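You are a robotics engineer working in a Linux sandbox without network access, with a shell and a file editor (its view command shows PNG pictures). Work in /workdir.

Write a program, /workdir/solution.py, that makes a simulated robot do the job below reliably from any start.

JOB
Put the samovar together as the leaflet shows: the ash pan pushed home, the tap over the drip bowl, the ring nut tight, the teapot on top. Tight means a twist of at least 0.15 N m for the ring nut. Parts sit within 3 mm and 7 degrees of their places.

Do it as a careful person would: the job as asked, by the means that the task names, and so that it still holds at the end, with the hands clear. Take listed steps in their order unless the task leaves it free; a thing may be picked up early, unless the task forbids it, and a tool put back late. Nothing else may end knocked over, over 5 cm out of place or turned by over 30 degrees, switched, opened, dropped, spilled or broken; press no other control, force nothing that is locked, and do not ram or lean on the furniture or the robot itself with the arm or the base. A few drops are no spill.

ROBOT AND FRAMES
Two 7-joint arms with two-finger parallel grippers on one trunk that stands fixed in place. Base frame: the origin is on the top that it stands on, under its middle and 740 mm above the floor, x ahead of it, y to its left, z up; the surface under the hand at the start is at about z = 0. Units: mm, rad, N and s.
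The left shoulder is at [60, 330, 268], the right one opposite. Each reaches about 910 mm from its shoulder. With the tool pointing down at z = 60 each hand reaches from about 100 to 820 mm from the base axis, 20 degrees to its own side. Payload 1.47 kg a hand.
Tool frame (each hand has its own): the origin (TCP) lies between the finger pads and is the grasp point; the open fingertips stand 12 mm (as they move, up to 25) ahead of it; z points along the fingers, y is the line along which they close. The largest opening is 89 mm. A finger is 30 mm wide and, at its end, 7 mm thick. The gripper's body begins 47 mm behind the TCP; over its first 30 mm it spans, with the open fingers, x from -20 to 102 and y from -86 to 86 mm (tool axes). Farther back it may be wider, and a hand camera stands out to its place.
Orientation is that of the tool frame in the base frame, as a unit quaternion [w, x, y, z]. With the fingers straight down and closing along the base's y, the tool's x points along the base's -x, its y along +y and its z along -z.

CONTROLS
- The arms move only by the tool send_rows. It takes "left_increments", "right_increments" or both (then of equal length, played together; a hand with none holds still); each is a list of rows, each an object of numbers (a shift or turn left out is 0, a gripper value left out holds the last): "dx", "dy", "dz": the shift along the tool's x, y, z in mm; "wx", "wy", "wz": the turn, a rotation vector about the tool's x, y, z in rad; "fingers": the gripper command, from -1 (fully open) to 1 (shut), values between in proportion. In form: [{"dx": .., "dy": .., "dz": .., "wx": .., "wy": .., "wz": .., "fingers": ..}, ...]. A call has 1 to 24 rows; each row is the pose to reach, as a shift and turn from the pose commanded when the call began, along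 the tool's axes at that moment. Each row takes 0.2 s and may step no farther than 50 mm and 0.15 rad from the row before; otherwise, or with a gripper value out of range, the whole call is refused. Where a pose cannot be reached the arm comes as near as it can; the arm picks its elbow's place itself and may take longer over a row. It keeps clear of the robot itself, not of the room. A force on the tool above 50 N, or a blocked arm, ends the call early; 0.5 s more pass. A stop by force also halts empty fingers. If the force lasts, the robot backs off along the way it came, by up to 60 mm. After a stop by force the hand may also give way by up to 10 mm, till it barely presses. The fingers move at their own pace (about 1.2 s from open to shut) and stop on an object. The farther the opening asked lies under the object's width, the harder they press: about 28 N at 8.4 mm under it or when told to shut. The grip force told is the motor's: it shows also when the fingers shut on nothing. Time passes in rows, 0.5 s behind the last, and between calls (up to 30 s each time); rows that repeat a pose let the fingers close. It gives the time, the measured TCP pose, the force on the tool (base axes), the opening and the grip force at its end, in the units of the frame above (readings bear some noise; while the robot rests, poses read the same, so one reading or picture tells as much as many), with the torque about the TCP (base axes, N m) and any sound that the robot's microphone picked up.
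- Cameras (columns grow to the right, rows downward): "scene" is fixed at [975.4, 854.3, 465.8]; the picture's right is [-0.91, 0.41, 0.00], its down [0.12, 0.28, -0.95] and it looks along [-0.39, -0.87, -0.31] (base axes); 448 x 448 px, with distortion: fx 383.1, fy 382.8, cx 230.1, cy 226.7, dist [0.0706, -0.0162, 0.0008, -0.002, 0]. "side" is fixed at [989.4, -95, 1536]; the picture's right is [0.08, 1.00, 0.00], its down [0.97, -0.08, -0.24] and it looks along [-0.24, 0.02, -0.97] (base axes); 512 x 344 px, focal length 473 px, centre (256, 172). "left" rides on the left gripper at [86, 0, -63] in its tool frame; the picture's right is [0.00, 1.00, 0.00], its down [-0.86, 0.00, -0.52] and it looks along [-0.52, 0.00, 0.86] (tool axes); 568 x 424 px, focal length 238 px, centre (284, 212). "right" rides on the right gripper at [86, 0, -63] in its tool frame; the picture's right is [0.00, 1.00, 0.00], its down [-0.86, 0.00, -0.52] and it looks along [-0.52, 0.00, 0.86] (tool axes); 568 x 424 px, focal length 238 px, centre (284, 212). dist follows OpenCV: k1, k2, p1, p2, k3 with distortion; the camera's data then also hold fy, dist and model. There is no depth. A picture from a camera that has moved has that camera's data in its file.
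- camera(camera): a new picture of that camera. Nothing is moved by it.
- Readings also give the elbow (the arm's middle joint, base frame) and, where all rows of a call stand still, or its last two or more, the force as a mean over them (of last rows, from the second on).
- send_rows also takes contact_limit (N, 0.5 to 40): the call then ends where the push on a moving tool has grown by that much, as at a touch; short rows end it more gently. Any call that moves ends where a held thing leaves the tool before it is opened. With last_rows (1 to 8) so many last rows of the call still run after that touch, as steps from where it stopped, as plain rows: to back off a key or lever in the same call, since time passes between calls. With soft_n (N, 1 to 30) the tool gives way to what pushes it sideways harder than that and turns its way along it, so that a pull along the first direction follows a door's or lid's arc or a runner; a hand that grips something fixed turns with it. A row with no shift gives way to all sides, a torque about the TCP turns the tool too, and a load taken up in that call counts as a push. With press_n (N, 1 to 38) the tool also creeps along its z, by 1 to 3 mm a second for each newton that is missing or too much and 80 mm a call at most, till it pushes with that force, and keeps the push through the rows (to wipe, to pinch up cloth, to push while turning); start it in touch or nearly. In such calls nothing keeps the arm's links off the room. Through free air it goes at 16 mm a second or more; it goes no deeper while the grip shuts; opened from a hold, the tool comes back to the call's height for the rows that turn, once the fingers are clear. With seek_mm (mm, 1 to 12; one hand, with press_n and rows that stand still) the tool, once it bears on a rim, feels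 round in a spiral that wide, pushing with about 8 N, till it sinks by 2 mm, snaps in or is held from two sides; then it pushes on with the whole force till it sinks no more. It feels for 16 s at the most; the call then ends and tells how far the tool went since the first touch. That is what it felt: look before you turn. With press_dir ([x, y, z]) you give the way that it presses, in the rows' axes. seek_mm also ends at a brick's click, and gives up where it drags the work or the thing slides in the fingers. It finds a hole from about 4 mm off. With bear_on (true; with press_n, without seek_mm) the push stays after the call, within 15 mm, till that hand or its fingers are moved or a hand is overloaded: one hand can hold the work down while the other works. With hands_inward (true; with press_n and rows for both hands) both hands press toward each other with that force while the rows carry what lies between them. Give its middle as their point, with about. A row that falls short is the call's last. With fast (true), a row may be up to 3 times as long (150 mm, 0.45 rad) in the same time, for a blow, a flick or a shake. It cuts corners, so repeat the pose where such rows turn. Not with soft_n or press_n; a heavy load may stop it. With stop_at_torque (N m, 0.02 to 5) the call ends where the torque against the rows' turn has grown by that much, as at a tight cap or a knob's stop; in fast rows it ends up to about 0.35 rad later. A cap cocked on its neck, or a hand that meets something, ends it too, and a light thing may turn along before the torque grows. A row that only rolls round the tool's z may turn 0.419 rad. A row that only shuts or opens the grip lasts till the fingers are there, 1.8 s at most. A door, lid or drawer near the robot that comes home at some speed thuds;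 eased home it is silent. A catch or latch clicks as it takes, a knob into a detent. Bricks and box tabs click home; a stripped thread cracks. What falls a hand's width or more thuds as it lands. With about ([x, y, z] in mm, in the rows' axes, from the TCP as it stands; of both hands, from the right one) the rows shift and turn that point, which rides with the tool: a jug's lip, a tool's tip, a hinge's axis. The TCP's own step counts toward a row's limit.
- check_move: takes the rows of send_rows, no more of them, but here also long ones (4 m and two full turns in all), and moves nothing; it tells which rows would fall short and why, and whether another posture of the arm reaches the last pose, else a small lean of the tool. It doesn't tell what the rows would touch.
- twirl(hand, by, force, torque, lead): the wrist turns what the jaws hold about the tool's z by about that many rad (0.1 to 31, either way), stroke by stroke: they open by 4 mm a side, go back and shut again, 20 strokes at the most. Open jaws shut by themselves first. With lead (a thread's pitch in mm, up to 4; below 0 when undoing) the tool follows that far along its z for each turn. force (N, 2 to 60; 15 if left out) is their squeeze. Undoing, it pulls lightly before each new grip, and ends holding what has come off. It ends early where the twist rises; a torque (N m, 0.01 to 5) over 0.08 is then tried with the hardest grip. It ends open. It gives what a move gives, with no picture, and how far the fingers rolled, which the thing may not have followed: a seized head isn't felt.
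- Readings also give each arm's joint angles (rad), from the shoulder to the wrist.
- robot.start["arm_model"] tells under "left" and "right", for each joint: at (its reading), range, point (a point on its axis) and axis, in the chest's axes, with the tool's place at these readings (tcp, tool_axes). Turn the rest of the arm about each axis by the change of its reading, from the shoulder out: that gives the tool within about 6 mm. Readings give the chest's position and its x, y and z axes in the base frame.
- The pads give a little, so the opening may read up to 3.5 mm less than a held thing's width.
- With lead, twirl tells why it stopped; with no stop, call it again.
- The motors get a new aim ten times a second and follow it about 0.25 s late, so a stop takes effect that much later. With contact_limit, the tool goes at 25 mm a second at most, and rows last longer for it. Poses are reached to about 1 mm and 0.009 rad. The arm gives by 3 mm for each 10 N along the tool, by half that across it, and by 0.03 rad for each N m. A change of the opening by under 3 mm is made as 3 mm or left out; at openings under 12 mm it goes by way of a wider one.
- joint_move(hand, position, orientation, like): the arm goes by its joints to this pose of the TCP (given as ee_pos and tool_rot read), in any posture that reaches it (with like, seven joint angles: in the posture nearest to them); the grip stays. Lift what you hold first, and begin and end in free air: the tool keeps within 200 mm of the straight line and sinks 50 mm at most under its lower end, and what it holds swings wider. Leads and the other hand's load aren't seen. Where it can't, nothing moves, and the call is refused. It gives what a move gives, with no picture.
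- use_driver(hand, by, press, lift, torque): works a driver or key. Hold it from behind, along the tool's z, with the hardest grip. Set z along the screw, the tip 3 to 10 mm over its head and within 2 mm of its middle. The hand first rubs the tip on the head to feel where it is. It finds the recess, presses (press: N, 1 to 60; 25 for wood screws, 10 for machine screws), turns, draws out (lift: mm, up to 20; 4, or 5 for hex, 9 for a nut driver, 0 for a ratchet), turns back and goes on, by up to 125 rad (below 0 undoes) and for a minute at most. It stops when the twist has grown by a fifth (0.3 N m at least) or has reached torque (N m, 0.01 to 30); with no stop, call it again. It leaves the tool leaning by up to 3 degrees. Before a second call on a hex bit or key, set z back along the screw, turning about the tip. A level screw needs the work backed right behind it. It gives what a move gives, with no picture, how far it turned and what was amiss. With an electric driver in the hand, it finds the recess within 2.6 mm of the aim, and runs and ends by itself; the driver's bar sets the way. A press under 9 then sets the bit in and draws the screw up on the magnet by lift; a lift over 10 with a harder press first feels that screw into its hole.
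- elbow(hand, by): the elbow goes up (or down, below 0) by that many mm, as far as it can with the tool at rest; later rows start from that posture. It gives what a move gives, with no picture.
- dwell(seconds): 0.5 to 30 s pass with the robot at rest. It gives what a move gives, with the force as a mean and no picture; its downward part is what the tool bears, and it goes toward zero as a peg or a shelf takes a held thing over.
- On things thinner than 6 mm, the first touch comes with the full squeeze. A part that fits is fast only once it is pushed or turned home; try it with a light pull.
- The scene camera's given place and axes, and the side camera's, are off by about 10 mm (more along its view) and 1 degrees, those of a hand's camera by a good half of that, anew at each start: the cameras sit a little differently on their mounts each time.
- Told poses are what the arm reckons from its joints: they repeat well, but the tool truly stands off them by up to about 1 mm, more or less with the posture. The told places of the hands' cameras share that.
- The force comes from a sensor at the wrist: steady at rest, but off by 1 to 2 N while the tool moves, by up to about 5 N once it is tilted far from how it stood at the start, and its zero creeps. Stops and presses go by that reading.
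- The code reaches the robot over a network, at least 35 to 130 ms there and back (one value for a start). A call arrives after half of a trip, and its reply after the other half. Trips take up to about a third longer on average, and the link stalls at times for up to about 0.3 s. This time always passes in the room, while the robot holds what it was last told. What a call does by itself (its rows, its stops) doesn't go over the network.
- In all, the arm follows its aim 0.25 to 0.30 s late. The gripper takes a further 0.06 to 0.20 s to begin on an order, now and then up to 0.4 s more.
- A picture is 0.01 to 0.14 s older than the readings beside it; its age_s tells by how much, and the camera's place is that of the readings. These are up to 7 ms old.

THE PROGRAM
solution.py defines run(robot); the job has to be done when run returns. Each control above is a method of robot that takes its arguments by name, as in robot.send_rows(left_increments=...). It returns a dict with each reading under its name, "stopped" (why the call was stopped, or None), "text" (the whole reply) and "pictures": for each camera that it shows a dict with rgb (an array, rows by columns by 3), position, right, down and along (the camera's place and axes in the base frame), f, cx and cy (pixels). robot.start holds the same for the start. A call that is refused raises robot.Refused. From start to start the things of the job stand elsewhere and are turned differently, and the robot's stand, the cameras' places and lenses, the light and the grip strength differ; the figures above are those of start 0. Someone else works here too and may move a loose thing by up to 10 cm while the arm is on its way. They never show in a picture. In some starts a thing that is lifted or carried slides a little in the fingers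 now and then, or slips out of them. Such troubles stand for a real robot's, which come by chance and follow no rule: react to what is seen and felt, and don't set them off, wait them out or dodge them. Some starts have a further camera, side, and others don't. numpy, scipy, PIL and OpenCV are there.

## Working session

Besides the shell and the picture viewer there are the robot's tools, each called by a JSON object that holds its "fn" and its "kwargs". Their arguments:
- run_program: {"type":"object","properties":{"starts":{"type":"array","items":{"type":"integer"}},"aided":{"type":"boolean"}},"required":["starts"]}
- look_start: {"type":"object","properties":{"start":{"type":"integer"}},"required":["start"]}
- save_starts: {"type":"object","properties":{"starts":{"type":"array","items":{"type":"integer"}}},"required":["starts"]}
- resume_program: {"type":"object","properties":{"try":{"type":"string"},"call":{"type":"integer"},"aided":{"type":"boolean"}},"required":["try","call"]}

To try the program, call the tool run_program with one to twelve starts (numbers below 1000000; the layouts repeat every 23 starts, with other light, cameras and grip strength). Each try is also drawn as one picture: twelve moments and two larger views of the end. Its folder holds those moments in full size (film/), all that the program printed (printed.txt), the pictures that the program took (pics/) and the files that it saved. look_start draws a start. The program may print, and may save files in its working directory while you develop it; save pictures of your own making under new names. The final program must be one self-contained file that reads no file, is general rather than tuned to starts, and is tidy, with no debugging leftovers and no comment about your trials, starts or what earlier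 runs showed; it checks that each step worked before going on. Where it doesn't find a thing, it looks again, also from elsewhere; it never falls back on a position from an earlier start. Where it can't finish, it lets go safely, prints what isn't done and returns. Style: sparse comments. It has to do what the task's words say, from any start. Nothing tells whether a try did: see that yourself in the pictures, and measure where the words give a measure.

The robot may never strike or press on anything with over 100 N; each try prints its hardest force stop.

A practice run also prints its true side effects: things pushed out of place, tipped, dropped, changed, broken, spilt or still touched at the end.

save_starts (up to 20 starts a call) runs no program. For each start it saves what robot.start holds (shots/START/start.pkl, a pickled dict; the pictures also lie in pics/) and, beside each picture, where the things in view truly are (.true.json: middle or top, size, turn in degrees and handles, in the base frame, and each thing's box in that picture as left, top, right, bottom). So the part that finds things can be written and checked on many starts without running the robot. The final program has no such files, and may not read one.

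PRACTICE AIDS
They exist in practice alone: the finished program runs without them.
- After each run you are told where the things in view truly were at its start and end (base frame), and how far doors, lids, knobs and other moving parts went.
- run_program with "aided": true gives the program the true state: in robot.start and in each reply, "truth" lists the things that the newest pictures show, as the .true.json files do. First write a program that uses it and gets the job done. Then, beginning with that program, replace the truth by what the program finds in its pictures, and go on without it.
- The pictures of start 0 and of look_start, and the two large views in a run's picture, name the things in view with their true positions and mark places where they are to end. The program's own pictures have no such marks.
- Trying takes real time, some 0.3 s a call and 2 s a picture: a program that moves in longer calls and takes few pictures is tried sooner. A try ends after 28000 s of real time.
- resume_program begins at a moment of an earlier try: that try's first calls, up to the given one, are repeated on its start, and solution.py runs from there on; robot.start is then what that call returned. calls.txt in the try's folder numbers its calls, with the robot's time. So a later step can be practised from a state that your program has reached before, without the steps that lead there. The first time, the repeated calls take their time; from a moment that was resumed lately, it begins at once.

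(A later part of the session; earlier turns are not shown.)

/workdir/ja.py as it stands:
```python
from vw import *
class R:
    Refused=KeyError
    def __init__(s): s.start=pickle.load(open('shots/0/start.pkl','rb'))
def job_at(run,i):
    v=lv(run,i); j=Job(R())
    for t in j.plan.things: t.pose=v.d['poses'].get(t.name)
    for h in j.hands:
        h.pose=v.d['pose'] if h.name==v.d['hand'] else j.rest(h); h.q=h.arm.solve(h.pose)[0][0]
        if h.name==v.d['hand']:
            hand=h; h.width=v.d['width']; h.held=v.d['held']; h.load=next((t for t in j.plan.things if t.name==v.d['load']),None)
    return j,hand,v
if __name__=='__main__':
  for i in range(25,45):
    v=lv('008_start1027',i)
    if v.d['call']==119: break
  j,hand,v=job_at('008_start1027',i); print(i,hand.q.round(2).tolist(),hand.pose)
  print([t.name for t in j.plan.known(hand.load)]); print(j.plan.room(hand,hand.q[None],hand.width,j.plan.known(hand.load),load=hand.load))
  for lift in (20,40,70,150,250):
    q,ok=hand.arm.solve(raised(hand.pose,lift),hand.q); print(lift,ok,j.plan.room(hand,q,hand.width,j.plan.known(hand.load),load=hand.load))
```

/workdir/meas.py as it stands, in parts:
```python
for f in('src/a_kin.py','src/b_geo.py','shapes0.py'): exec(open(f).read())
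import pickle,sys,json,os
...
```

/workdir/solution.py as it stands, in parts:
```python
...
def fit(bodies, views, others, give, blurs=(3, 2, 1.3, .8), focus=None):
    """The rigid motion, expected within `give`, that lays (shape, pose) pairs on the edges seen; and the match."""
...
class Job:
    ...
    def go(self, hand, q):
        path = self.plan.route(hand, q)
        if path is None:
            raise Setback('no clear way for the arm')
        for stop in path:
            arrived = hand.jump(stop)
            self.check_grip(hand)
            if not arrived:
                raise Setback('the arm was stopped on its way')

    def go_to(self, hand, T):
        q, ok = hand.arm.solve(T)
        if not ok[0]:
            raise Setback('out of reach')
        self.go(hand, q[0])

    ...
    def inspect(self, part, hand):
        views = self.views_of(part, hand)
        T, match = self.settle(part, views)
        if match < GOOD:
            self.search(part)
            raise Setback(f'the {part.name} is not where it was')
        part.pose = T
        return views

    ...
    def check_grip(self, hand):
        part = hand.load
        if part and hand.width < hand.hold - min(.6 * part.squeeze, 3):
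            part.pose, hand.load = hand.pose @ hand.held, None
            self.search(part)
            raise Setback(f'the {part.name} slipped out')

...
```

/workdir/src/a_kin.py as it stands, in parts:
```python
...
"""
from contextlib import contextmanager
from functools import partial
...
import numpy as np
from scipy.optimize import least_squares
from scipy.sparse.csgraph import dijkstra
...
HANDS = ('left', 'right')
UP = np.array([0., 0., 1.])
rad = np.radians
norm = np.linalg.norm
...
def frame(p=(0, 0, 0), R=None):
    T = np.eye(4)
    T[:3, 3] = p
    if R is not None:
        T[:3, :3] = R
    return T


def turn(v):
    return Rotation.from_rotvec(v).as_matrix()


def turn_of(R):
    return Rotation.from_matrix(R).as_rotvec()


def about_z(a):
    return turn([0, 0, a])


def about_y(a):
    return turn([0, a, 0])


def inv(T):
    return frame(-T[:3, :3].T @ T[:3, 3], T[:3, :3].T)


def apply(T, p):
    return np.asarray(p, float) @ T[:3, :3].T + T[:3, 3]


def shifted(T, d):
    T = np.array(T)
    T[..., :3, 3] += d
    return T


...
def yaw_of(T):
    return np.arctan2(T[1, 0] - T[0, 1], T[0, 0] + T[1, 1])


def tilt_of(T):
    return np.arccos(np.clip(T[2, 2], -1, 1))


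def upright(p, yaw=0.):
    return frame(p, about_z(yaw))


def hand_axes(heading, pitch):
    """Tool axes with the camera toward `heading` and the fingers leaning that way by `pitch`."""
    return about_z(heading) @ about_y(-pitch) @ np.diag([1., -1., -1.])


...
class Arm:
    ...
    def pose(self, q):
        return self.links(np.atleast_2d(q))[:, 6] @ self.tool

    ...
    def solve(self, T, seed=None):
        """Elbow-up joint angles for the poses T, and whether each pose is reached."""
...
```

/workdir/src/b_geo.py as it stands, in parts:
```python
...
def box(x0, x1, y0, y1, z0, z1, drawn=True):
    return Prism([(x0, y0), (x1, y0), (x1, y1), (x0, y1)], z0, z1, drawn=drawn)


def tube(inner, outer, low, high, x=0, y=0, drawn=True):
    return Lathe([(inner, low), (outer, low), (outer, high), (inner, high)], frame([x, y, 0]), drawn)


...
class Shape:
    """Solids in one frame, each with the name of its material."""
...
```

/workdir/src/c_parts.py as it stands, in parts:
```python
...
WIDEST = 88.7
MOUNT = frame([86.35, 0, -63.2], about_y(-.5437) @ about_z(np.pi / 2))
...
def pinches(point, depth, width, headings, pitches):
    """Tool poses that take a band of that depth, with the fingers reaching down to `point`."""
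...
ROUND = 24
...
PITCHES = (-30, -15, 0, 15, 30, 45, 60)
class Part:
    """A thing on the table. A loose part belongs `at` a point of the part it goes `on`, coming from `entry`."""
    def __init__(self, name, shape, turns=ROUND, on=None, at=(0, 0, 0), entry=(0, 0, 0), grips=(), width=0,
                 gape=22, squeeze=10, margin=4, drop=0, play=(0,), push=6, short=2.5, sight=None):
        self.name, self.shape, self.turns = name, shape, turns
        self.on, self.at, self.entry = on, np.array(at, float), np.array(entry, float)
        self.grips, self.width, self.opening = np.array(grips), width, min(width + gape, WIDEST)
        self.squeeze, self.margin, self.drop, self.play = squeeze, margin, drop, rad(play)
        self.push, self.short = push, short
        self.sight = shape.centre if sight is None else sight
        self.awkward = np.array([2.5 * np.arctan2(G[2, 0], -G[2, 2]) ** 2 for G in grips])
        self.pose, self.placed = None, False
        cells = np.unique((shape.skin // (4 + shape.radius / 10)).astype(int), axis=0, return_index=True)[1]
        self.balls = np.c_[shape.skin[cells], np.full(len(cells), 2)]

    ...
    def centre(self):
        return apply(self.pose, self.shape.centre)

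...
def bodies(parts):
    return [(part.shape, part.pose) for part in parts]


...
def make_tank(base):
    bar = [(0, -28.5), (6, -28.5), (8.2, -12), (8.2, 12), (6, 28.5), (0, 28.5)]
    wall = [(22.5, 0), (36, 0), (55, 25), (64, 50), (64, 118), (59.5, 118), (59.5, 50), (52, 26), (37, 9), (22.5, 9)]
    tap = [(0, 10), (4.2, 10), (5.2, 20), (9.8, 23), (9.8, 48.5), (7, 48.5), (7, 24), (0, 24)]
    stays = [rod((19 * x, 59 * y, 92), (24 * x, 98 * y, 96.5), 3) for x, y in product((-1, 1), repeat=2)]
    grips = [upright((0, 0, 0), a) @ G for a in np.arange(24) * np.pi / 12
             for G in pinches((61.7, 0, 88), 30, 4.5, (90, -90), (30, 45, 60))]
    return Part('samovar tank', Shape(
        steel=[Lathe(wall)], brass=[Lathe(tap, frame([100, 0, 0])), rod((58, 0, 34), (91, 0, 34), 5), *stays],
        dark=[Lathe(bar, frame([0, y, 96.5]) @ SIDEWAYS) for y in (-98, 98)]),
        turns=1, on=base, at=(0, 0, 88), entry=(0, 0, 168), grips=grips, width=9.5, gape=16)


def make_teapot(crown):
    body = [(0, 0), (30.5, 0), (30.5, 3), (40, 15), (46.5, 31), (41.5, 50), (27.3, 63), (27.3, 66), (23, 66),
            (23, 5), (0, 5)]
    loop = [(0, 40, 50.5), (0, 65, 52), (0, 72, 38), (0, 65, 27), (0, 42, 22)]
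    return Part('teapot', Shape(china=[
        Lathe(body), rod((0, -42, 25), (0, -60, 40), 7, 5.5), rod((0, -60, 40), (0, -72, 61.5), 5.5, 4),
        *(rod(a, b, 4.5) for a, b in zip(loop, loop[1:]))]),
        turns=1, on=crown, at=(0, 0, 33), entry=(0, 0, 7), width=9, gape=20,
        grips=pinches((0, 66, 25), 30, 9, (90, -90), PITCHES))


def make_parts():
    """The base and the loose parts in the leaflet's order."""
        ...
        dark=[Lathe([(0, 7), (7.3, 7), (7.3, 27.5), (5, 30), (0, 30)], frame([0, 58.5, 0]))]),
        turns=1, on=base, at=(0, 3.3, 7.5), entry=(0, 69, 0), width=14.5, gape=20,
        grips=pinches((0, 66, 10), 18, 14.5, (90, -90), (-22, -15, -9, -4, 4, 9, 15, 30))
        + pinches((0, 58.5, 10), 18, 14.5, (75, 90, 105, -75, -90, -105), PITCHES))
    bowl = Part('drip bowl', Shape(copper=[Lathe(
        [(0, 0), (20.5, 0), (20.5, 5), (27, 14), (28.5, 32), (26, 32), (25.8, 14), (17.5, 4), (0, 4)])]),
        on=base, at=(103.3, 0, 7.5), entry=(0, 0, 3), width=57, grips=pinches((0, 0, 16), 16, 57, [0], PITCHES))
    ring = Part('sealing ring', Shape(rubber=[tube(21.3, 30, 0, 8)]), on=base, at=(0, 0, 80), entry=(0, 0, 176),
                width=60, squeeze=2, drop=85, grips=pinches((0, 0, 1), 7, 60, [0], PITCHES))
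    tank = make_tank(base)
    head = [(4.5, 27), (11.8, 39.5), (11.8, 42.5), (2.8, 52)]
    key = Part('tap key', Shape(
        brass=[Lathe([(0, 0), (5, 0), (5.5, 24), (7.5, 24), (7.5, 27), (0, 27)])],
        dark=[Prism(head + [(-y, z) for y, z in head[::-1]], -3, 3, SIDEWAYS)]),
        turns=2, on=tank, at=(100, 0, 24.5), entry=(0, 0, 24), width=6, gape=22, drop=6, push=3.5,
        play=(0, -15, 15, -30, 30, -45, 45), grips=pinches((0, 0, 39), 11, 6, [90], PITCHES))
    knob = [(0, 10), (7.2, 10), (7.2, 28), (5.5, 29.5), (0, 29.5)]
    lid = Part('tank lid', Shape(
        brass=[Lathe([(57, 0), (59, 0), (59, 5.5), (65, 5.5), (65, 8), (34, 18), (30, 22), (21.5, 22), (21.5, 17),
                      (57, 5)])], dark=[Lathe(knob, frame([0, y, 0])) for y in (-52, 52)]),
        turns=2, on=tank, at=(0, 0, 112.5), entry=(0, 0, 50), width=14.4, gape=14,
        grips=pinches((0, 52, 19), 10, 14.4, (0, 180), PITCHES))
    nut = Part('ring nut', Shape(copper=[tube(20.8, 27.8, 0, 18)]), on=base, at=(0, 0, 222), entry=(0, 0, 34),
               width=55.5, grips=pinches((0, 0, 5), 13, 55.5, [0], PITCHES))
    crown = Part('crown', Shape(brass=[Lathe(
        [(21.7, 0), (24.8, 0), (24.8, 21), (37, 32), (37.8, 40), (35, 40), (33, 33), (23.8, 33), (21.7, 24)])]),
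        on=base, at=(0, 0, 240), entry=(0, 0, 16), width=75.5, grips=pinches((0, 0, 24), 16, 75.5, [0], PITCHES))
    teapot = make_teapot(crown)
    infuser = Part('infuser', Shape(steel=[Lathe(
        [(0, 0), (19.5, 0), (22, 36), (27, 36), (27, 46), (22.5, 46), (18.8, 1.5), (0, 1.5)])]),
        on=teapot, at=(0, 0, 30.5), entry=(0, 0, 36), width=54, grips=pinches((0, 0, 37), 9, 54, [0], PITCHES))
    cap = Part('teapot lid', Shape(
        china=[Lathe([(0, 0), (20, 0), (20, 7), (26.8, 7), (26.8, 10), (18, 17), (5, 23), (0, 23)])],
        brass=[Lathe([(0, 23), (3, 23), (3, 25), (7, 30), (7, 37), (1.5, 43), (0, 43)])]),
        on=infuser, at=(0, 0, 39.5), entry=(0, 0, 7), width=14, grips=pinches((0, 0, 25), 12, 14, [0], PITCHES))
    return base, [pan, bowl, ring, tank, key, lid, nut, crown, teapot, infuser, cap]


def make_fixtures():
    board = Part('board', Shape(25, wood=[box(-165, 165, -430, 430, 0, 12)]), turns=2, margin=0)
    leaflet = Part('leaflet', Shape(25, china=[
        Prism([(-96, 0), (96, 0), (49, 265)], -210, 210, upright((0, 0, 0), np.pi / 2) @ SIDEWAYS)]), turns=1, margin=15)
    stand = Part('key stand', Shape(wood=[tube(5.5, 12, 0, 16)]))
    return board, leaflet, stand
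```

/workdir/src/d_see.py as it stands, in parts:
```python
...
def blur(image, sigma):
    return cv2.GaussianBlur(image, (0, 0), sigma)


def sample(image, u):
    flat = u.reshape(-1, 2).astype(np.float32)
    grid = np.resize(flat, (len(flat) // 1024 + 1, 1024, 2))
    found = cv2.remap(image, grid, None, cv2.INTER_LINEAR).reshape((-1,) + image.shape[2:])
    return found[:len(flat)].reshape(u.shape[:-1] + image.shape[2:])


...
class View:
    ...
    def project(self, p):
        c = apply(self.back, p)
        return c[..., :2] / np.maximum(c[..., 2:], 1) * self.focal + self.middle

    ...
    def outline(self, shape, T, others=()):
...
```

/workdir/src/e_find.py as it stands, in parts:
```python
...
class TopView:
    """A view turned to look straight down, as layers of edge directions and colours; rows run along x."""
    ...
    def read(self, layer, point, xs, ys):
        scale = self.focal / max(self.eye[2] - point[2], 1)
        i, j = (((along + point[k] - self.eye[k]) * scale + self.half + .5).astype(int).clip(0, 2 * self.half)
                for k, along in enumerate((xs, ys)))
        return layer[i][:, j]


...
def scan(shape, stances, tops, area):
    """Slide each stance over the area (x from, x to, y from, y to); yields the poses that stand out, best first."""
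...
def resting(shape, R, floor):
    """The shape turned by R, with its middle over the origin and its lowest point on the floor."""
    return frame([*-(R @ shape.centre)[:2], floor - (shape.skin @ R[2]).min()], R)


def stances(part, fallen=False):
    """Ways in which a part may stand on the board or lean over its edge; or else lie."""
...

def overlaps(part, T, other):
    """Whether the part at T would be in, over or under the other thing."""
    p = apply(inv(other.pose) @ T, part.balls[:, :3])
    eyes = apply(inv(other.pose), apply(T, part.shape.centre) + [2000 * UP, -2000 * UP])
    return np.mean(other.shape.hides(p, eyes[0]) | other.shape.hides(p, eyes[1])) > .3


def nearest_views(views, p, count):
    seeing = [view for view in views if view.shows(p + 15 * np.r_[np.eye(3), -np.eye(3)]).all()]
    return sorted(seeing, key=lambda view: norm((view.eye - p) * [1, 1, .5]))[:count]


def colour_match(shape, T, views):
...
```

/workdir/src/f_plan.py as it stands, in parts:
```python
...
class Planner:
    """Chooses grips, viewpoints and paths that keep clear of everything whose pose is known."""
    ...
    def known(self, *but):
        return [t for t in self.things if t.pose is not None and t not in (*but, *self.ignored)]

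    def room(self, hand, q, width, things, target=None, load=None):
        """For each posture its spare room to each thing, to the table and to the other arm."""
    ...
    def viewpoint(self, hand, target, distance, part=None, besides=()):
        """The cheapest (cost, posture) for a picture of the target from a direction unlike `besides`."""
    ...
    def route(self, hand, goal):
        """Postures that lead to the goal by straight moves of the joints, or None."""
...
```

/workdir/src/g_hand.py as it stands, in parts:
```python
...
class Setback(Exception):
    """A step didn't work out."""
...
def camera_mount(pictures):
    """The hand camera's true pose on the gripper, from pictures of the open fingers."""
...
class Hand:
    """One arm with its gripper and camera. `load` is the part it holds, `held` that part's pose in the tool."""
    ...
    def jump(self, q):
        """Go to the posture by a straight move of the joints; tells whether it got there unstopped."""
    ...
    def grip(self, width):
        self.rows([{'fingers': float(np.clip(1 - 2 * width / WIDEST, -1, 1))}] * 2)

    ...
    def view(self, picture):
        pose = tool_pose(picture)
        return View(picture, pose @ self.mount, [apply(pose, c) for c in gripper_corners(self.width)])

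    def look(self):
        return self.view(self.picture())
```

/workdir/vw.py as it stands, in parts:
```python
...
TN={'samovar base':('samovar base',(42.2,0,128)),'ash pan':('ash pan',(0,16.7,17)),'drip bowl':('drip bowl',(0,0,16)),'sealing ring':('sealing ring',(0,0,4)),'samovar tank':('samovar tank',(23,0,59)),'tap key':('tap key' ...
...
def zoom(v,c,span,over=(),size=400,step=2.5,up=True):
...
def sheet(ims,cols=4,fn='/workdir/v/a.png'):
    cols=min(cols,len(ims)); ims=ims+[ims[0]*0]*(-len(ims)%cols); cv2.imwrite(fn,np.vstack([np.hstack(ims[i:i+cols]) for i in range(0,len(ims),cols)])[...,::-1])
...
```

View /workdir/v/a.png

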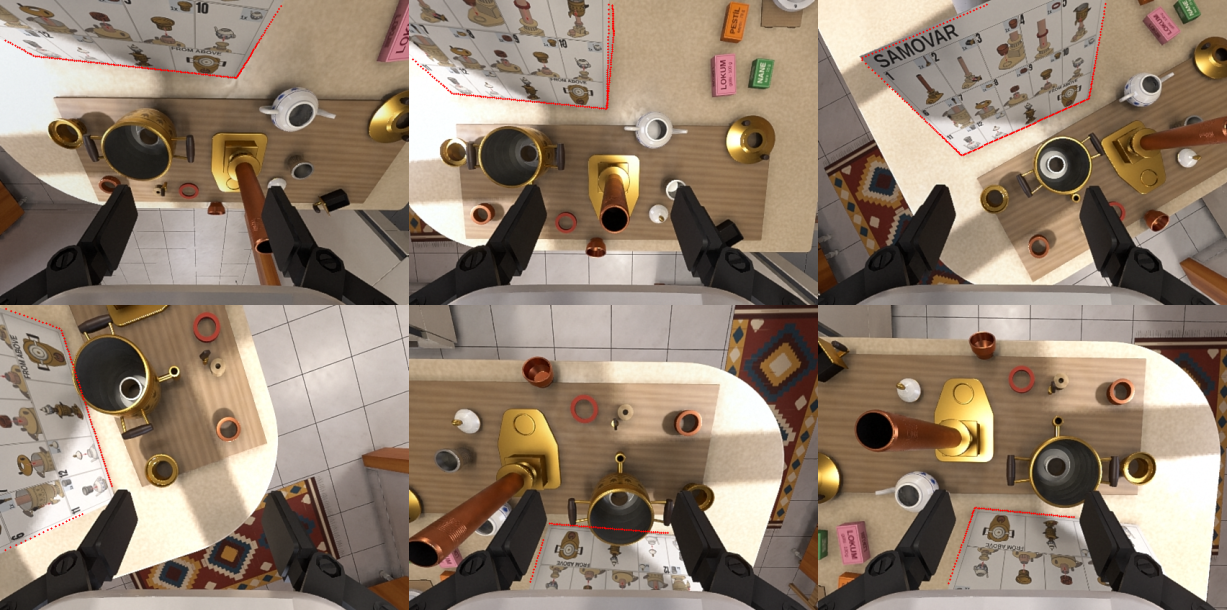

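```bash
cd /workdir; cp -r src src_v1; python3 - <<'E'
import re
def sub(fn,a,b,cnt=1):
    s=open(fn).read(); assert a in s,(fn,a); open(fn,'w').write(s.replace(a,b,cnt))
sub('src/a_kin.py','from scipy.optimize import least_squares','from scipy.optimize import least_squares, linear_sum_assignment')
sub('src/a_kin.py','from contextlib import contextmanager','from contextlib import contextmanager, suppress')
# parts
f='src/c_parts.py'
sub(f,"self.pose, self.placed = None, False","self.pose, self.placed, self.lost = None, False, False")
sub(f,"width=60, squeeze=2, drop=85,","width=60, squeeze=6, drop=135, short=10,")
sub(f,"grips=grips, width=9.5, gape=16)","grips=grips, width=9.5, gape=16, short=10)")
sub(f,"at=(100, 0, 24.5), entry=(0, 0, 24), width=6, gape=22, drop=6, push=3.5,","at=(100.3, 0, 23.5), entry=(0, 0, 25), width=6, gape=22, drop=6, push=3.5, short=4,")
sub(f,"entry=(0, 0, 50), width=14.4, gape=14,","entry=(0, 0, 50), width=14.4, gape=14, short=4,")
sub(f,"width=55.5, grips","width=55.5, short=11, grips")
sub(f,"entry=(0, 0, 16), width=75.5, grips=pinches((0, 0, 24), 16, 75.5, [0], PITCHES))","entry=(0, 0, 16), width=75.5, short=6,\n        grips=pinches((0, 0, 24), 16, 75.5, [0], PITCHES))")
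sub(f,"at=(0, 0, 33), entry=(0, 0, 7), width=9, gape=20,","at=(0, 0, 32.5), entry=(0, 0, 7.5), width=9, gape=20, short=4.5,")
sub(f,"entry=(0, 0, 36), width=54, grips=","entry=(0, 0, 36), width=54, short=6,\n        grips=")
sub(f,"entry=(0, 0, 7), width=14, grips=","entry=(0, 0, 7), width=14, short=4.5,\n        grips=")
f='src/e_find.py'
sub(f,'''def overlaps(''','''def variants(part, T, board):
    """The ways a part may stand on, beside or over the board's edge with its top where T has it."""
    if tilt_of(T) > .9:
        return [T]
    shape, middle = part.shape, apply(inv(board.pose) @ T, part.shape.centre)[:2]
    outside = abs(middle) - board.shape.bounds[1, :2]
    k = outside.argmax()
    hinge, top = np.cross(UP, board.pose[:3, k] * np.sign(middle[k])), [*shape.centre[:2], shape.bounds[1, 2]]
    inner, outer = outside[k] < -.6 * shape.radius, outside[k] > .8 * shape.radius
    ways = [(0, 12)] * (not outer) + [(0, 0)] * (not inner) + [(.22, 0), (.5, 0)] * (not inner and not outer)
    ways = [resting(shape, turn(lean * hinge) @ about_z(yaw_of(T)), floor) for lean, floor in ways]
    return [shifted(W, (apply(T, top) - apply(W, top)) * [1, 1, 0]) for W in ways]


def overlaps(''')
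E
cat > src/h_job.py <<'E'


# ---------------------------------------------------------------- the job

FREE = 10, 10, 10, .3, .3, .3
LEVEL = 5, 5, .7, .003, .003, .1
SLIDING = 20, 20, .5, .002, .002, .1
WIDE, FINE = (5, 3, 2, 1.3, .8), (1.3, .8)
GOOD, SURE = .3, .42
TABLE = 100, 870, -770, 770
# camera place (y toward the hand's own side), heading and pitch
OVERVIEW = [((440, 130, 470), 180, 25), ((440, 420, 500), -150, 35), ((600, 490, 420), -70, 25),
            ((700, 320, 400), 0, 14), ((700, 90, 400), 0, 14), ((540, 260, 420), 0, 27)]


def around(p, x, y):
    return p[0] - x, p[0] + x, p[1] - y, p[1] + y


class Station:
    """The robot and what it knows of the table: moving about and finding things."""

    def __init__(self, robot):
        self.robot = robot
        self.hands = [Hand(robot, name) for name in HANDS]
        self.base, self.parts = make_parts()
        self.board, self.leaflet, self.stand = make_fixtures()
        self.unseen = Part('unseen', Shape(200, air=[box(170, 850, -700, 700, 0, 275)]), margin=0)
        self.unseen.pose = np.eye(4)
        self.plan = Planner(self.hands, [self.unseen, self.board, self.leaflet, self.stand, self.base] + self.parts)

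    def assembly(self):
        return [self.base] + [part for part in self.parts if part.placed]

    def loose(self):
        return [part for part in self.parts if not part.placed]

    # moving

    def go(self, hand, q):
        path = self.plan.route(hand, q)
        if path is None:
            raise Setback('no clear way for the arm')
        for stop in path:
            arrived = hand.jump(stop)
            hand.check_grip()
            if not arrived:
                raise Setback('the arm was stopped on its way')

    def go_to(self, hand, T):
        q, ok = hand.arm.solve(T)
        if not ok[0]:
            raise Setback('out of reach')
        self.go(hand, q[0])

    def rest(self, hand):
        return frame(hand.arm.shoulder + [250, np.copysign(130, hand.arm.shoulder[1]), 250], hand_axes(0, 0))

    def park(self, hand):
        if norm(hand.pose[:3, 3] - self.rest(hand)[:3, 3]) > 20:
            self.go_to(hand, self.rest(hand))

    def use(self, hand):
        self.park(self.hands[hand is self.hands[0]])
        return hand

    def hand_near(self, p):
        return self.use(min(self.hands, key=lambda hand: norm(hand.arm.shoulder - p)))

    @contextmanager
    def as_if_parked(self):
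        actual = [(hand.q, hand.pose) for hand in self.hands]
        for hand in self.hands:
            hand.pose = self.rest(hand)
            hand.q = hand.arm.solve(hand.pose)[0][0]
        try:
            yield
        finally:
            for hand, state in zip(self.hands, actual):
                hand.q, hand.pose = state

    # seeing

    def overview(self, hand):
        """Pictures of the hand's half of the table from high up."""
        side, pictures = np.sign(hand.arm.shoulder[1]), []
        for (x, y, z), heading, pitch in OVERVIEW:
            R = hand_axes(side * rad(heading), rad(pitch))
            q, ok = hand.arm.solve([frame([x, side * y, z + lift] - R @ MOUNT[:3, 3], R) for lift in (0, 70, 140)])
            ok &= self.plan.room(self.use(hand), q, hand.width, self.plan.known()).min(1) > 5
            if ok.any():
                self.go(hand, q[ok.argmax()])
                pictures.append(hand.picture())
        return pictures

    def views_at(self, hand, target, distance, count, part=None):
        views = []
        for _ in range(count):
            for more in (0, 60, 130):
                cost, q = self.plan.viewpoint(hand, target, distance + more, part, [v.eye for v in views])
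                if cost < 8:
                    break
            if np.isfinite(cost):
                self.go(hand, q)
                views.append(hand.look())
        return views

    def views_of(self, part, hand):
        return self.views_at(hand, apply(part.pose, part.sight), 130 + 1.3 * part.shape.radius, 2, part)

    def refit(self, part, views, give=FREE, start=None, **options):
        start = part.pose if start is None else start
        M, match = fit([(part.shape, start)], views, bodies(self.plan.known(part, self.board)), give, **options)
        return M @ start, match

    def settle(self, part, views, starts):
        """The best fit of a loose part from these poses, stood level where it nearly is."""
        T, match = max((self.refit(part, views, start=start) for start in starts), key=lambda found: found[1])
        floor = 12 * (T[2, 3] > 6)
        if tilt_of(T) < .07 and abs(T[2, 3] - floor) < 3:
            T, match = self.refit(part, views, LEVEL, upright([*T[:2, 3], floor], yaw_of(T)), blurs=FINE)
        return T, match

    # finding

    def find_flat(self, thing, ways, views, tops, area, give=SLIDING):
        found = [self.refit(thing, views, give, T, blurs=WIDE[:-1])
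                 for _, T in islice(scan(thing.shape, ways, tops, area), 5)]
        return max(found, key=lambda found: found[1], default=(None, 0))

    def find_fixtures(self, views, tops):
        board, leaflet = self.board, self.leaflet
        ways = [upright((0, 0, 0), rad(yaw)) for yaw in np.arange(-9, 10, 1.5)]
        board.pose, match = self.find_flat(board, ways, views, tops, (400, 750, -350, 350))
        if match < .2:
            board.pose = None
            raise Setback('the board was not found')
        self.stand.pose = board.pose @ frame(self.stand.at)
        ways = [upright((0, 0, 0), rad(yaw)) for yaw in range(-24, 25, 2)]
        found = self.find_flat(leaflet, ways, views, tops, TABLE)
        if found[1] < SURE:
            ways = [resting(leaflet.shape, about_z(rad(yaw)) @ about_y(rad(-100)), 0) for yaw in range(0, 360, 4)]
            found = max(found, self.find_flat(leaflet, ways, views, tops, TABLE, FREE), key=lambda found: found[1])
        leaflet.pose = found[0] if found[1] > GOOD else None

    def rated(self, part, views, tops, area, fallen):
        """(rating, pose) at the likeliest places that no other thing takes up."""
        found, others = [], self.plan.known(part, self.board, self.stand)
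        for _, T in islice(scan(part.shape, stances(part, fallen), tops, area), 25):
            near = nearest_views(views, apply(T, part.shape.centre), 4)
            if near and not any(overlaps(part, T, other) for other in others):
                T, match = self.settle(part, near, variants(part, T, self.board))
                if -4 < apply(T, part.shape.skin)[:, 2].min() < 20:
                    found.append((match + .3 * colour_match(part.shape, T, near), T))
                if len(found) > 4:
                    break
        return found

    def find(self, parts, views, tops, area):
        """Give the parts the poses that fit best, the big ones first and no two in one place."""
        for part in parts:
            part.pose, part.lost = None, True
        big = sorted((part for part in parts if part.shape.radius > 60), key=lambda part: -part.shape.radius)
        for group in [[part] for part in big] + [[part for part in parts if part not in big]]:
            found = [self.rated(part, views, tops, area, False) for part in group]
            for part, (rating, T) in zip(group, shared_out(group, found)):
                if rating < .62 and part is not self.base:
                    rating, T = max([(rating, T)] + self.rated(part, views, tops, area, True), key=lambda r: r[0])
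                if rating > .45:
                    part.pose, part.lost = T, False

    def survey(self):
        """Look over the whole table and find all that is loose; the first time also how the cameras sit."""
        views, first = [], self.board.pose is None
        for hand in self.hands:
            hand.grip(WIDEST)
        for hand, picture in [(hand, hand.picture()) for hand in self.hands]:
            pictures = [picture] + self.overview(hand)
            if first:
                hand.mount = camera_mount(pictures)
            views += [hand.view(picture) for picture in pictures]
        self.interpret(views, first)

    def interpret(self, views, first):
        tops, self.unseen.pose = [TopView(view) for view in views], None
        try:
            if first:
                self.find_fixtures(views, tops)
            missing = [self.base] * (first or self.base.lost) + self.loose()
            self.find(missing, views, tops, around(self.board.pose[:3, 3], 260, 560) if first else TABLE)
        finally:
            self.unseen.pose = np.eye(4) if self.base.pose is None else None

    def search(self, part):
        """Find a lost part: near where it was, else anywhere."""
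        if part.pose is not None:
            p = part.centre() * [1, 1, 0] + 30 * UP
            views = self.views_at(self.hand_near(p), p, 260 + part.shape.radius, 3, part)
            self.find([part], views, [TopView(view) for view in views], around(p, 150, 150))
        if part.lost:
            self.survey()
        if part.lost:
            raise Setback(f'the {part.name} was not found')

    def inspect(self, part, hand):
        views = self.views_of(part, hand)
        T, match = self.settle(part, views, [part.pose] + variants(part, part.pose, self.board)[1:])
        if match < SURE:
            raise part.missed('is not where it was')
        part.pose = T
        return views
E
cat >> src/e_find.py <<'E'


def shared_out(parts, found):
    """For each part one of its (rating, pose) pairs, such that no place is given twice and the sum is greatest."""
    places, offers = [], {}
    for i, part in enumerate(parts):
        for rating, T in sorted(found[i], key=lambda offer: offer[0]):
            p = apply(T, part.shape.centre)
            j = next((j for j, place in enumerate(places) if norm(place - p) < 28), len(places))
            places += [p] * (j == len(places))
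            offers[i, j] = rating, T
    table = np.zeros((len(parts), len(parts) + len(places)))
    for key, (rating, _) in offers.items():
        table[key] = rating
    return [offers.get(key, (0, None)) for key in zip(*linear_sum_assignment(table, maximize=True))]
E
python3 - <<'E'
def sub(fn,a,b,cnt=1):
    s=open(fn).read(); assert a in s,(fn,a); open(fn,'w').write(s.replace(a,b,cnt))
sub('/workdir/src/c_parts.py',"Shape(wood=[tube(5.5, 12, 0, 16)]))","Shape(wood=[tube(5.5, 12, 0, 16)]), at=(108, -222, 12))")
sub('/workdir/src/e_find.py',"ways = [(0, 12)] * (not outer) + [(0, 0)] * (not inner) + [(.22, 0), (.5, 0)] * (not inner and not outer)","ways = [(0, 12)] if inner else [(0, 0)] if outer else [(0, 12), (0, 0), (.22, 0), (.5, 0)]")
E
cat > ts.py <<'E'
from ja import *
def errs(p,T):
    t=T.get(TN[p.name][0])
    if p.pose is None: return 'NONE'
    if not t: return '?'
    e=apply(p.pose,TN[p.name][1])-t['centre']; y=(np.degrees(yaw_of(p.pose))+90-t['yaw']+180/p.turns)%(360/p.turns)-180/p.turns
    return f"{norm(e):.0f}"+(f"/t{np.degrees(tilt_of(p.pose))-t['tilt']:.0f}" if abs(np.degrees(tilt_of(p.pose))-t['tilt'])>4 else '')+(f"/y{y:.0f}" if p.turns<ROUND and abs(y)>4 else '')
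if __name__=='__main__':
  for run in sys.argv[1:]:
    views,poses,T=survey(run); j=Station(R()); t0=time.time(); RT={}
    _r=j.rated
    def rated(part,*a):
        f=_r(part,*a); RT[part.name+('F' if a[-1] else '')]=f; return f
    j.rated=rated
    j.interpret(views,True); out=[]
    for p in [j.leaflet,j.base]+j.parts:
        r=[x[0] for x in RT.get(p.name,[])+RT.get(p.name+'F',[]) if x[1] is p.pose]; o=[x[0] for x in RT.get(p.name,[]) if x[1] is not p.pose]
        out.append(f"{p.name.split()[-1][:4] if p.name!='teapot lid' else 'cap'} {errs(p,T)}"+(f"({100*r[0]:.0f},{100*max(o+[0]):.0f})" if r else '')+('F' if p.name+'F' in RT else ''))
    print(run[9:],int(run[9:])%23,*out,round(time.time()-t0),flush=True)
E
export OMP_NUM_THREADS=1 OPENBLAS_NUM_THREADS=1; L=(008_start1016 008_start1027 008_start1030 $(ls runs | grep ^009)); python3 ts.py ${L[@]:0:7} > o1.txt 2>&1 & python3 ts.py ${L[@]:7} > o2.txt 2>&1; wait; cat o1.txt o2.txt
```

```text
1016 4 leaf 5 base 2(71,45) pan 2(80,51) bowl 2(69,68) ring 2(102,64) tank 2(66,61) key 2(64,35) lid 2(91,28) nut 1(83,67) crow 2(74,74) teap 2(83,36) infu 2(89,89) cap 3(91,44) 57
1027 15 leaf 4 base 1(77,30) pan 1(71,46) bowl 1(66,65) ring 1(101,49) tank 1(65,61) key 1(67,35) lid 1(83,72) nut 2(72,59) crow 1(74,72) teap 1(80,35) infu 1(87,87) cap 1(97,43) 50
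1030 18 leaf 3 base 1(73,49) pan 1(87,87) bowl 0(76,76) ring 1(102,56) tank 1(67,64) key 0(67,37) lid 1(93,33) nut 0(84,70) crow 1(74,74) teap 1(84,33) infu 0(88,83) cap 1(104,45) 53
1012 0 leaf 3 base 1(74,46) pan 1(81,44) bowl 1(70,70) ring 1(93,49) tank 1(70,66) key 1(72,37) lid 2(90,32) nut 1(87,51) crow 1(79,79) teap 1(75,33) infu 0(76,51) cap 0(105,53) 49
1013 1 leaf 2 base 2(74,52) pan 1(80,45) bowl 2(70,68) ring 1(101,61) tank 1(68,60) key 1(71,35) lid 1(94,30) nut 1(86,62) crow 1(72,72) teap 1(82,32) infu 1(83,83) cap 1(100,46) 50
1014 2 leaf 985/t-11/y40 base 3(69,45) pan 2(76,45) bowl 340/t137(62,59)F ring 0(89,41) tank NONEF key 0(67,31) lid 2(86,32) nut 435/t170(48,65)F crow 1(70,70) teap 0(81,42) infu 2(81,81) cap 2(72,45) 100
1017 5 leaf 1 base 0(77,51) pan 1(86,52) bowl 0(64,58) ring 1(90,59) tank 1(63,59) key 1(70,40) lid 1(91,29) nut 1(85,62) crow 1(80,80) teap 1(86,37) infu 0(73,73) cap 0(96,43) 48
1019 7 leaf 3 base 1(73,49) pan 1(75,47) bowl 504/t137(74,55)F ring 1(93,64) tank 1(64,61) key 0(63,37) lid 2(86,85) nut 1(86,51) crow 1(71,70) teap 2/y-180(66,31) infu 1(78,78) cap 1(95,42) 53
1021 9 leaf 1038/t5/y97 base 2(71,46) pan 1(88,53) bowl 2(63,63) ring 2(97,52) tank 2(66,62) key 1(72,34) lid 2(97,97) nut 2(76,53) crow 2(66,66) teap 2(82,34) infu 1(80,80) cap 1(106,41) 76
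1023 11 leaf 3 base 0(78,52) pan 0(82,49) bowl 1(65,65) ring 1(94,60) tank 1(67,64) key 0(68,34) lid 1(86,27) nut 0(88,56) crow 2(72,72) teap 1(80,38) infu 1(84,84) cap 1(92,46) 48
1026 14 leaf 3 base 1(70,47) pan 1(81,47) bowl 1(67,67) ring 1(101,63) tank 1(69,62) key 1(81,31) lid 1(96,35) nut 1(92,61) crow 1(77,76) teap 1(77,31) infu 1(92,91) cap 1(106,48) 48
1031 19 leaf 2 base 1(70,47) pan 1(80,48) bowl 1(68,68) ring 1(91,62) tank 1(66,61) key 1(61,33)F lid 1(95,30) nut 1(94,60) crow 1(71,70) teap 2(85,35) infu 1(80,80) cap 2(109,40) 60
1033 21 leaf 3 base 1(73,48) pan 2(71,49) bowl 1(65,65) ring 1(91,52) tank 2(63,62) key 0/y4(58,32)F lid 0(85,28) nut 1(74,55) crow 1(65,65) teap 3(70,36) infu 2(79,79) cap 2(81,36) 56
```

```bash
cd /workdir; cat > t3.py <<'E'
from ts import *
views,poses,T=survey('009_start1019'); j=Station(R()); j.interpret(views,True); p=j.parts[1]; tops=[TopView(v) for v in views]
ims=[]
for pose in (p.pose,poses['drip bowl']):
    c=apply(pose,p.shape.centre); print(c,pose[:3,2].round(2).tolist())
    for v in nearest_views(views,c,4): ims.append(zoom(v,c,130,[(p.shape,pose)],size=280,step=4,up=False))
print(j.refit(p,nearest_views(views,c,4),start=poses['drip bowl']))
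p.pose=None
for s,x in islice(scan(p.shape,stances(p),tops,around(j.board.pose[:3,3],260,560)),25):
    d=apply(x,p.shape.centre)-c
    if norm(d)<60:
        print(round(s,2),d,x[:3,2].round(2).tolist())
        for W in variants(p,x,j.board): y,m=j.refit(p,nearest_views(views,c,4),start=W); print('  ',apply(W,p.shape.centre)-c,round(m,2),apply(y,p.shape.centre)-c,y[:3,2].round(2).tolist())
views,poses,T=survey('009_start1021'); print(T['samovar leaflet'])
for i in (7,8,9,10): ims.append(cv2.resize(views[i].raw[:,60:484],(280,280),interpolation=cv2.INTER_AREA))
sheet(ims,4)
E
python3 t3.py
```

```text
[ 685.3 -470.1   30.1] [0.15, -0.04, -0.99]
[755.  29.  24.] [0.56, 0.0, 0.83]
(array([[ -0.7,  -0.4,   0.6, 746.9],
       [  0.5,  -0.9,   0. ,  28.3],
       [  0.5,   0.3,   0.8,  12.7],
       [  0. ,   0. ,   0. ,   1. ]]), np.float64(0.5581492475729095))
0.67 [ 6.4 -1.  -1.8] [-0.43, 0.0, 0.9]
   [-1.9 -1.   4. ] 0.41 [-0.1 -0.9 -0.4] [0.41, 0.02, 0.91]
   [-1.9 -1.  -8. ] 0.36 [  5.4  -1.3 -14.2] [-0.08, 0.06, 0.99]
   [-6.  -0.9 -4.5] 0.39 [-0.2 -0.9 -0.6] [0.39, 0.03, 0.92]
   [-11.   -0.9  -1.4] 0.27 [ -9.8  -0.8 -11.5] [0.59, -0.01, 0.8]
0.39 [-11.1  -1.   -1.9] [0.43, -0.0, 0.9]
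   [-2.9 -1.   4. ] 0.43 [ 0.  -1.   0.3] [0.45, 0.01, 0.89]
   [-2.9 -1.  -8. ] 0.36 [  5.4  -1.3 -14.4] [-0.08, 0.06, 0.99]
   [-7.  -0.9 -4.5] 0.39 [-0.3 -0.9 -0.5] [0.39, 0.03, 0.92]
   [-12.   -0.9  -1.4] 0.27 [ -9.9  -0.7 -11.5] [0.6, -0.01, 0.8]
0.34 [23.9 -1.  -1.8] [-0.43, 0.0, 0.9]
   [15.6 -1.  -8. ] 0.28 [ 8.3 -0.8  4.9] [0.25, 0.06, 0.97]
{'name': 'samovar leaflet', 'centre': [312.0, -492.0, 81.0], 'size': [420.0, 193.0, 265.0], 'yaw': 82.0, 'tilt': 101, 'foot_top_z': [-39.0, 201.0]}
```

View /workdir/v/a.png

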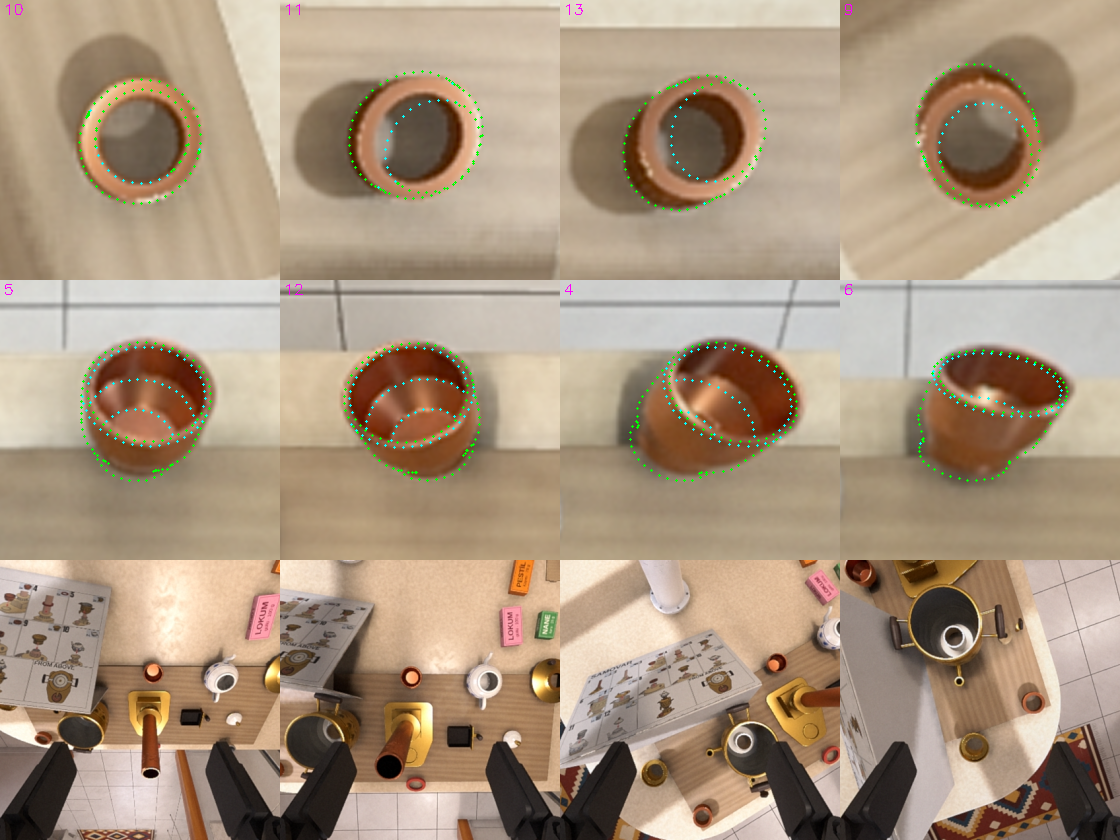

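```bash
cd /workdir; cat > t3.py <<'E'
from ts import *
ims=[]
for run,til,idx in(('009_start1021',-101,(7,8,9,10)),('009_start1014',108,(7,8,9,10))):
    views,poses,T=survey(run); j=Station(R()); p=j.leaflet; tops=[TopView(v) for v in views]; t=T['samovar leaflet']; print(t)
    Rm=about_z(rad(t['yaw']-90))@about_y(rad(til)); X=frame(np.array(t['centre'])-Rm@[0,0,132.5],Rm)
    y,m=j.refit(p,views,FREE,X,blurs=WIDE[:-1]); print(m,y[:3,3]-X[:3,3],np.degrees(turn_of(y[:3,:3]@Rm.T)))
    if til<0:
      ways=[resting(p.shape,about_z(rad(yaw))@about_y(rad(-100)),0) for yaw in range(0,360,4)]
      for s,x in islice(scan(p.shape,ways,tops,TABLE),8): print(round(s,2),x[:3,3]-X[:3,3],np.degrees(turn_of(x[:3,:3]@Rm.T)),round(j.refit(p,views,FREE,x,blurs=WIDE[:-1])[1],2))
    for i in idx:
        v=views[i]; im=v.raw.copy(); q,_,w=v.outline(p.shape,X)
        for u in v.project(q): cv2.circle(im,(int(u[0]),int(u[1])),1,(255,0,0),-1)
        ims.append(cv2.resize(im,None,fx=.54,fy=.54,interpolation=cv2.INTER_AREA))
sheet(ims,4)
E
python3 t3.py
```

```text
{'name': 'samovar leaflet', 'centre': [312.0, -492.0, 81.0], 'size': [420.0, 193.0, 265.0], 'yaw': 82.0, 'tilt': 101, 'foot_top_z': [-39.0, 201.0]}
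0.0 [0. 0. 0.] [0. 0. 0.]
0.53 [ 181.6 1180.7  -11.8] [-0.7  0.9 96. ] 0.0
0.46 [  52.1 1180.7  -11.8] [-0.7  0.9 96. ] 0.0
0.44 [ 256.8 1180.7  -11.8] [ -0.8   0.8 100. ] 0.0
0.43 [ 386.3 1184.2  -11.8] [ -0.8   0.8 100. ] 0.0
0.42 [ 253.3 1023.2  -11.8] [ -0.8   0.8 100. ] 0.0
0.4 [ -33.7 1180.7  -11.8] [ -0.8   0.8 100. ] 0.0
0.39 [ 185.1 1016.2  -11.8] [-0.7  0.9 96. ] 0.0
0.37 [-283.5  412.1  -11.8] [   1.5   -0.1 -172. ] 0.0
{'name': 'samovar leaflet', 'centre': [556.0, -287.0, 108.0], 'size': [420.0, 193.0, 265.0], 'yaw': 139.0, 'tilt': 108, 'foot_top_z': [-33.0, 248.0]}
0.0 [0. 0. 0.] [0. 0. 0.]
```

View /workdir/v/a.png

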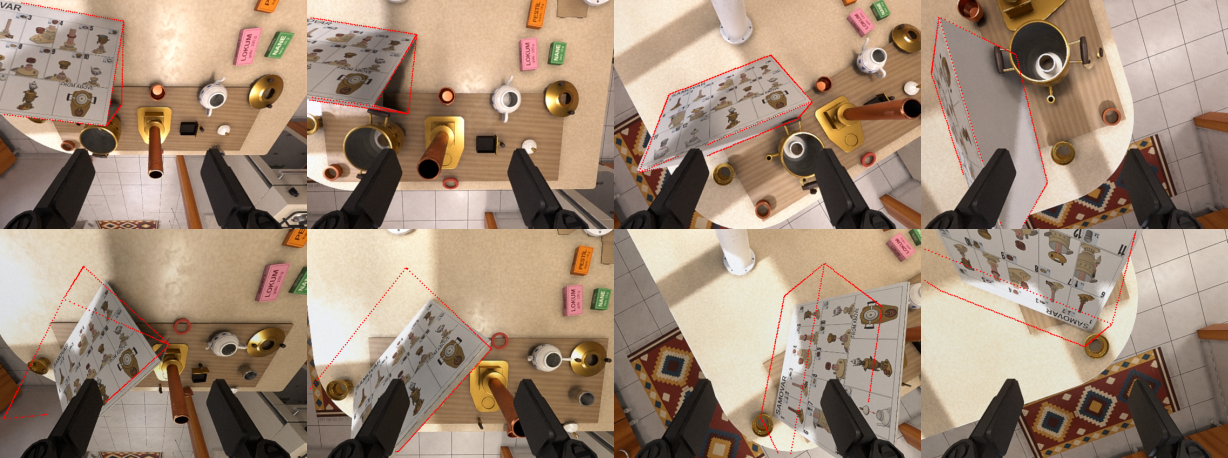

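```bash
cd /workdir; cat > t3.py <<'E'
from ts import *
ims=[]
for run in ('009_start1013','009_start1019'):
    views,poses,T=survey(run); p=PARTS['leaflet']; M,m=fit([(p.shape,poses['leaflet'])],views,[],SLIDING,blurs=WIDE); X=M@poses['leaflet']
    a,b=np.array([96,0,0.]),np.array([-49,0,265.]); L=norm(b-a); print(L)
    s,y=np.meshgrid(np.arange(320,-15,-1.),np.arange(-230,230.),indexing='ij')
    pts=apply(X,a+s[...,None]*(b-a)/L+y[...,None]*[0,1,0]); im=sample(views[9].rgb,views[9].project(pts))
    g=im.mean(2); d=blur(g,4)-g
    r=np.median(d[:,30:430],1); c=np.median(d[70:300],0)
    print([320-i for i in range(2,len(r)-2) if r[i]>4 and r[i]==r[i-2:i+3].max()],[i-230 for i in range(2,len(c)-2) if c[i]>4 and c[i]==c[i-2:i+3].max()])
    ims.append(im.astype(np.uint8))
sheet(ims,2)
E
python3 t3.py
```

```text
302.0761493398643
[271, 184] [-202, -159, -122, -41, 39, 81, 120, 158, 161, 201]
302.0761493398643
[271, 183] [-204, -162, -123, -41, 39, 81, 120, 156, 162, 200]
```

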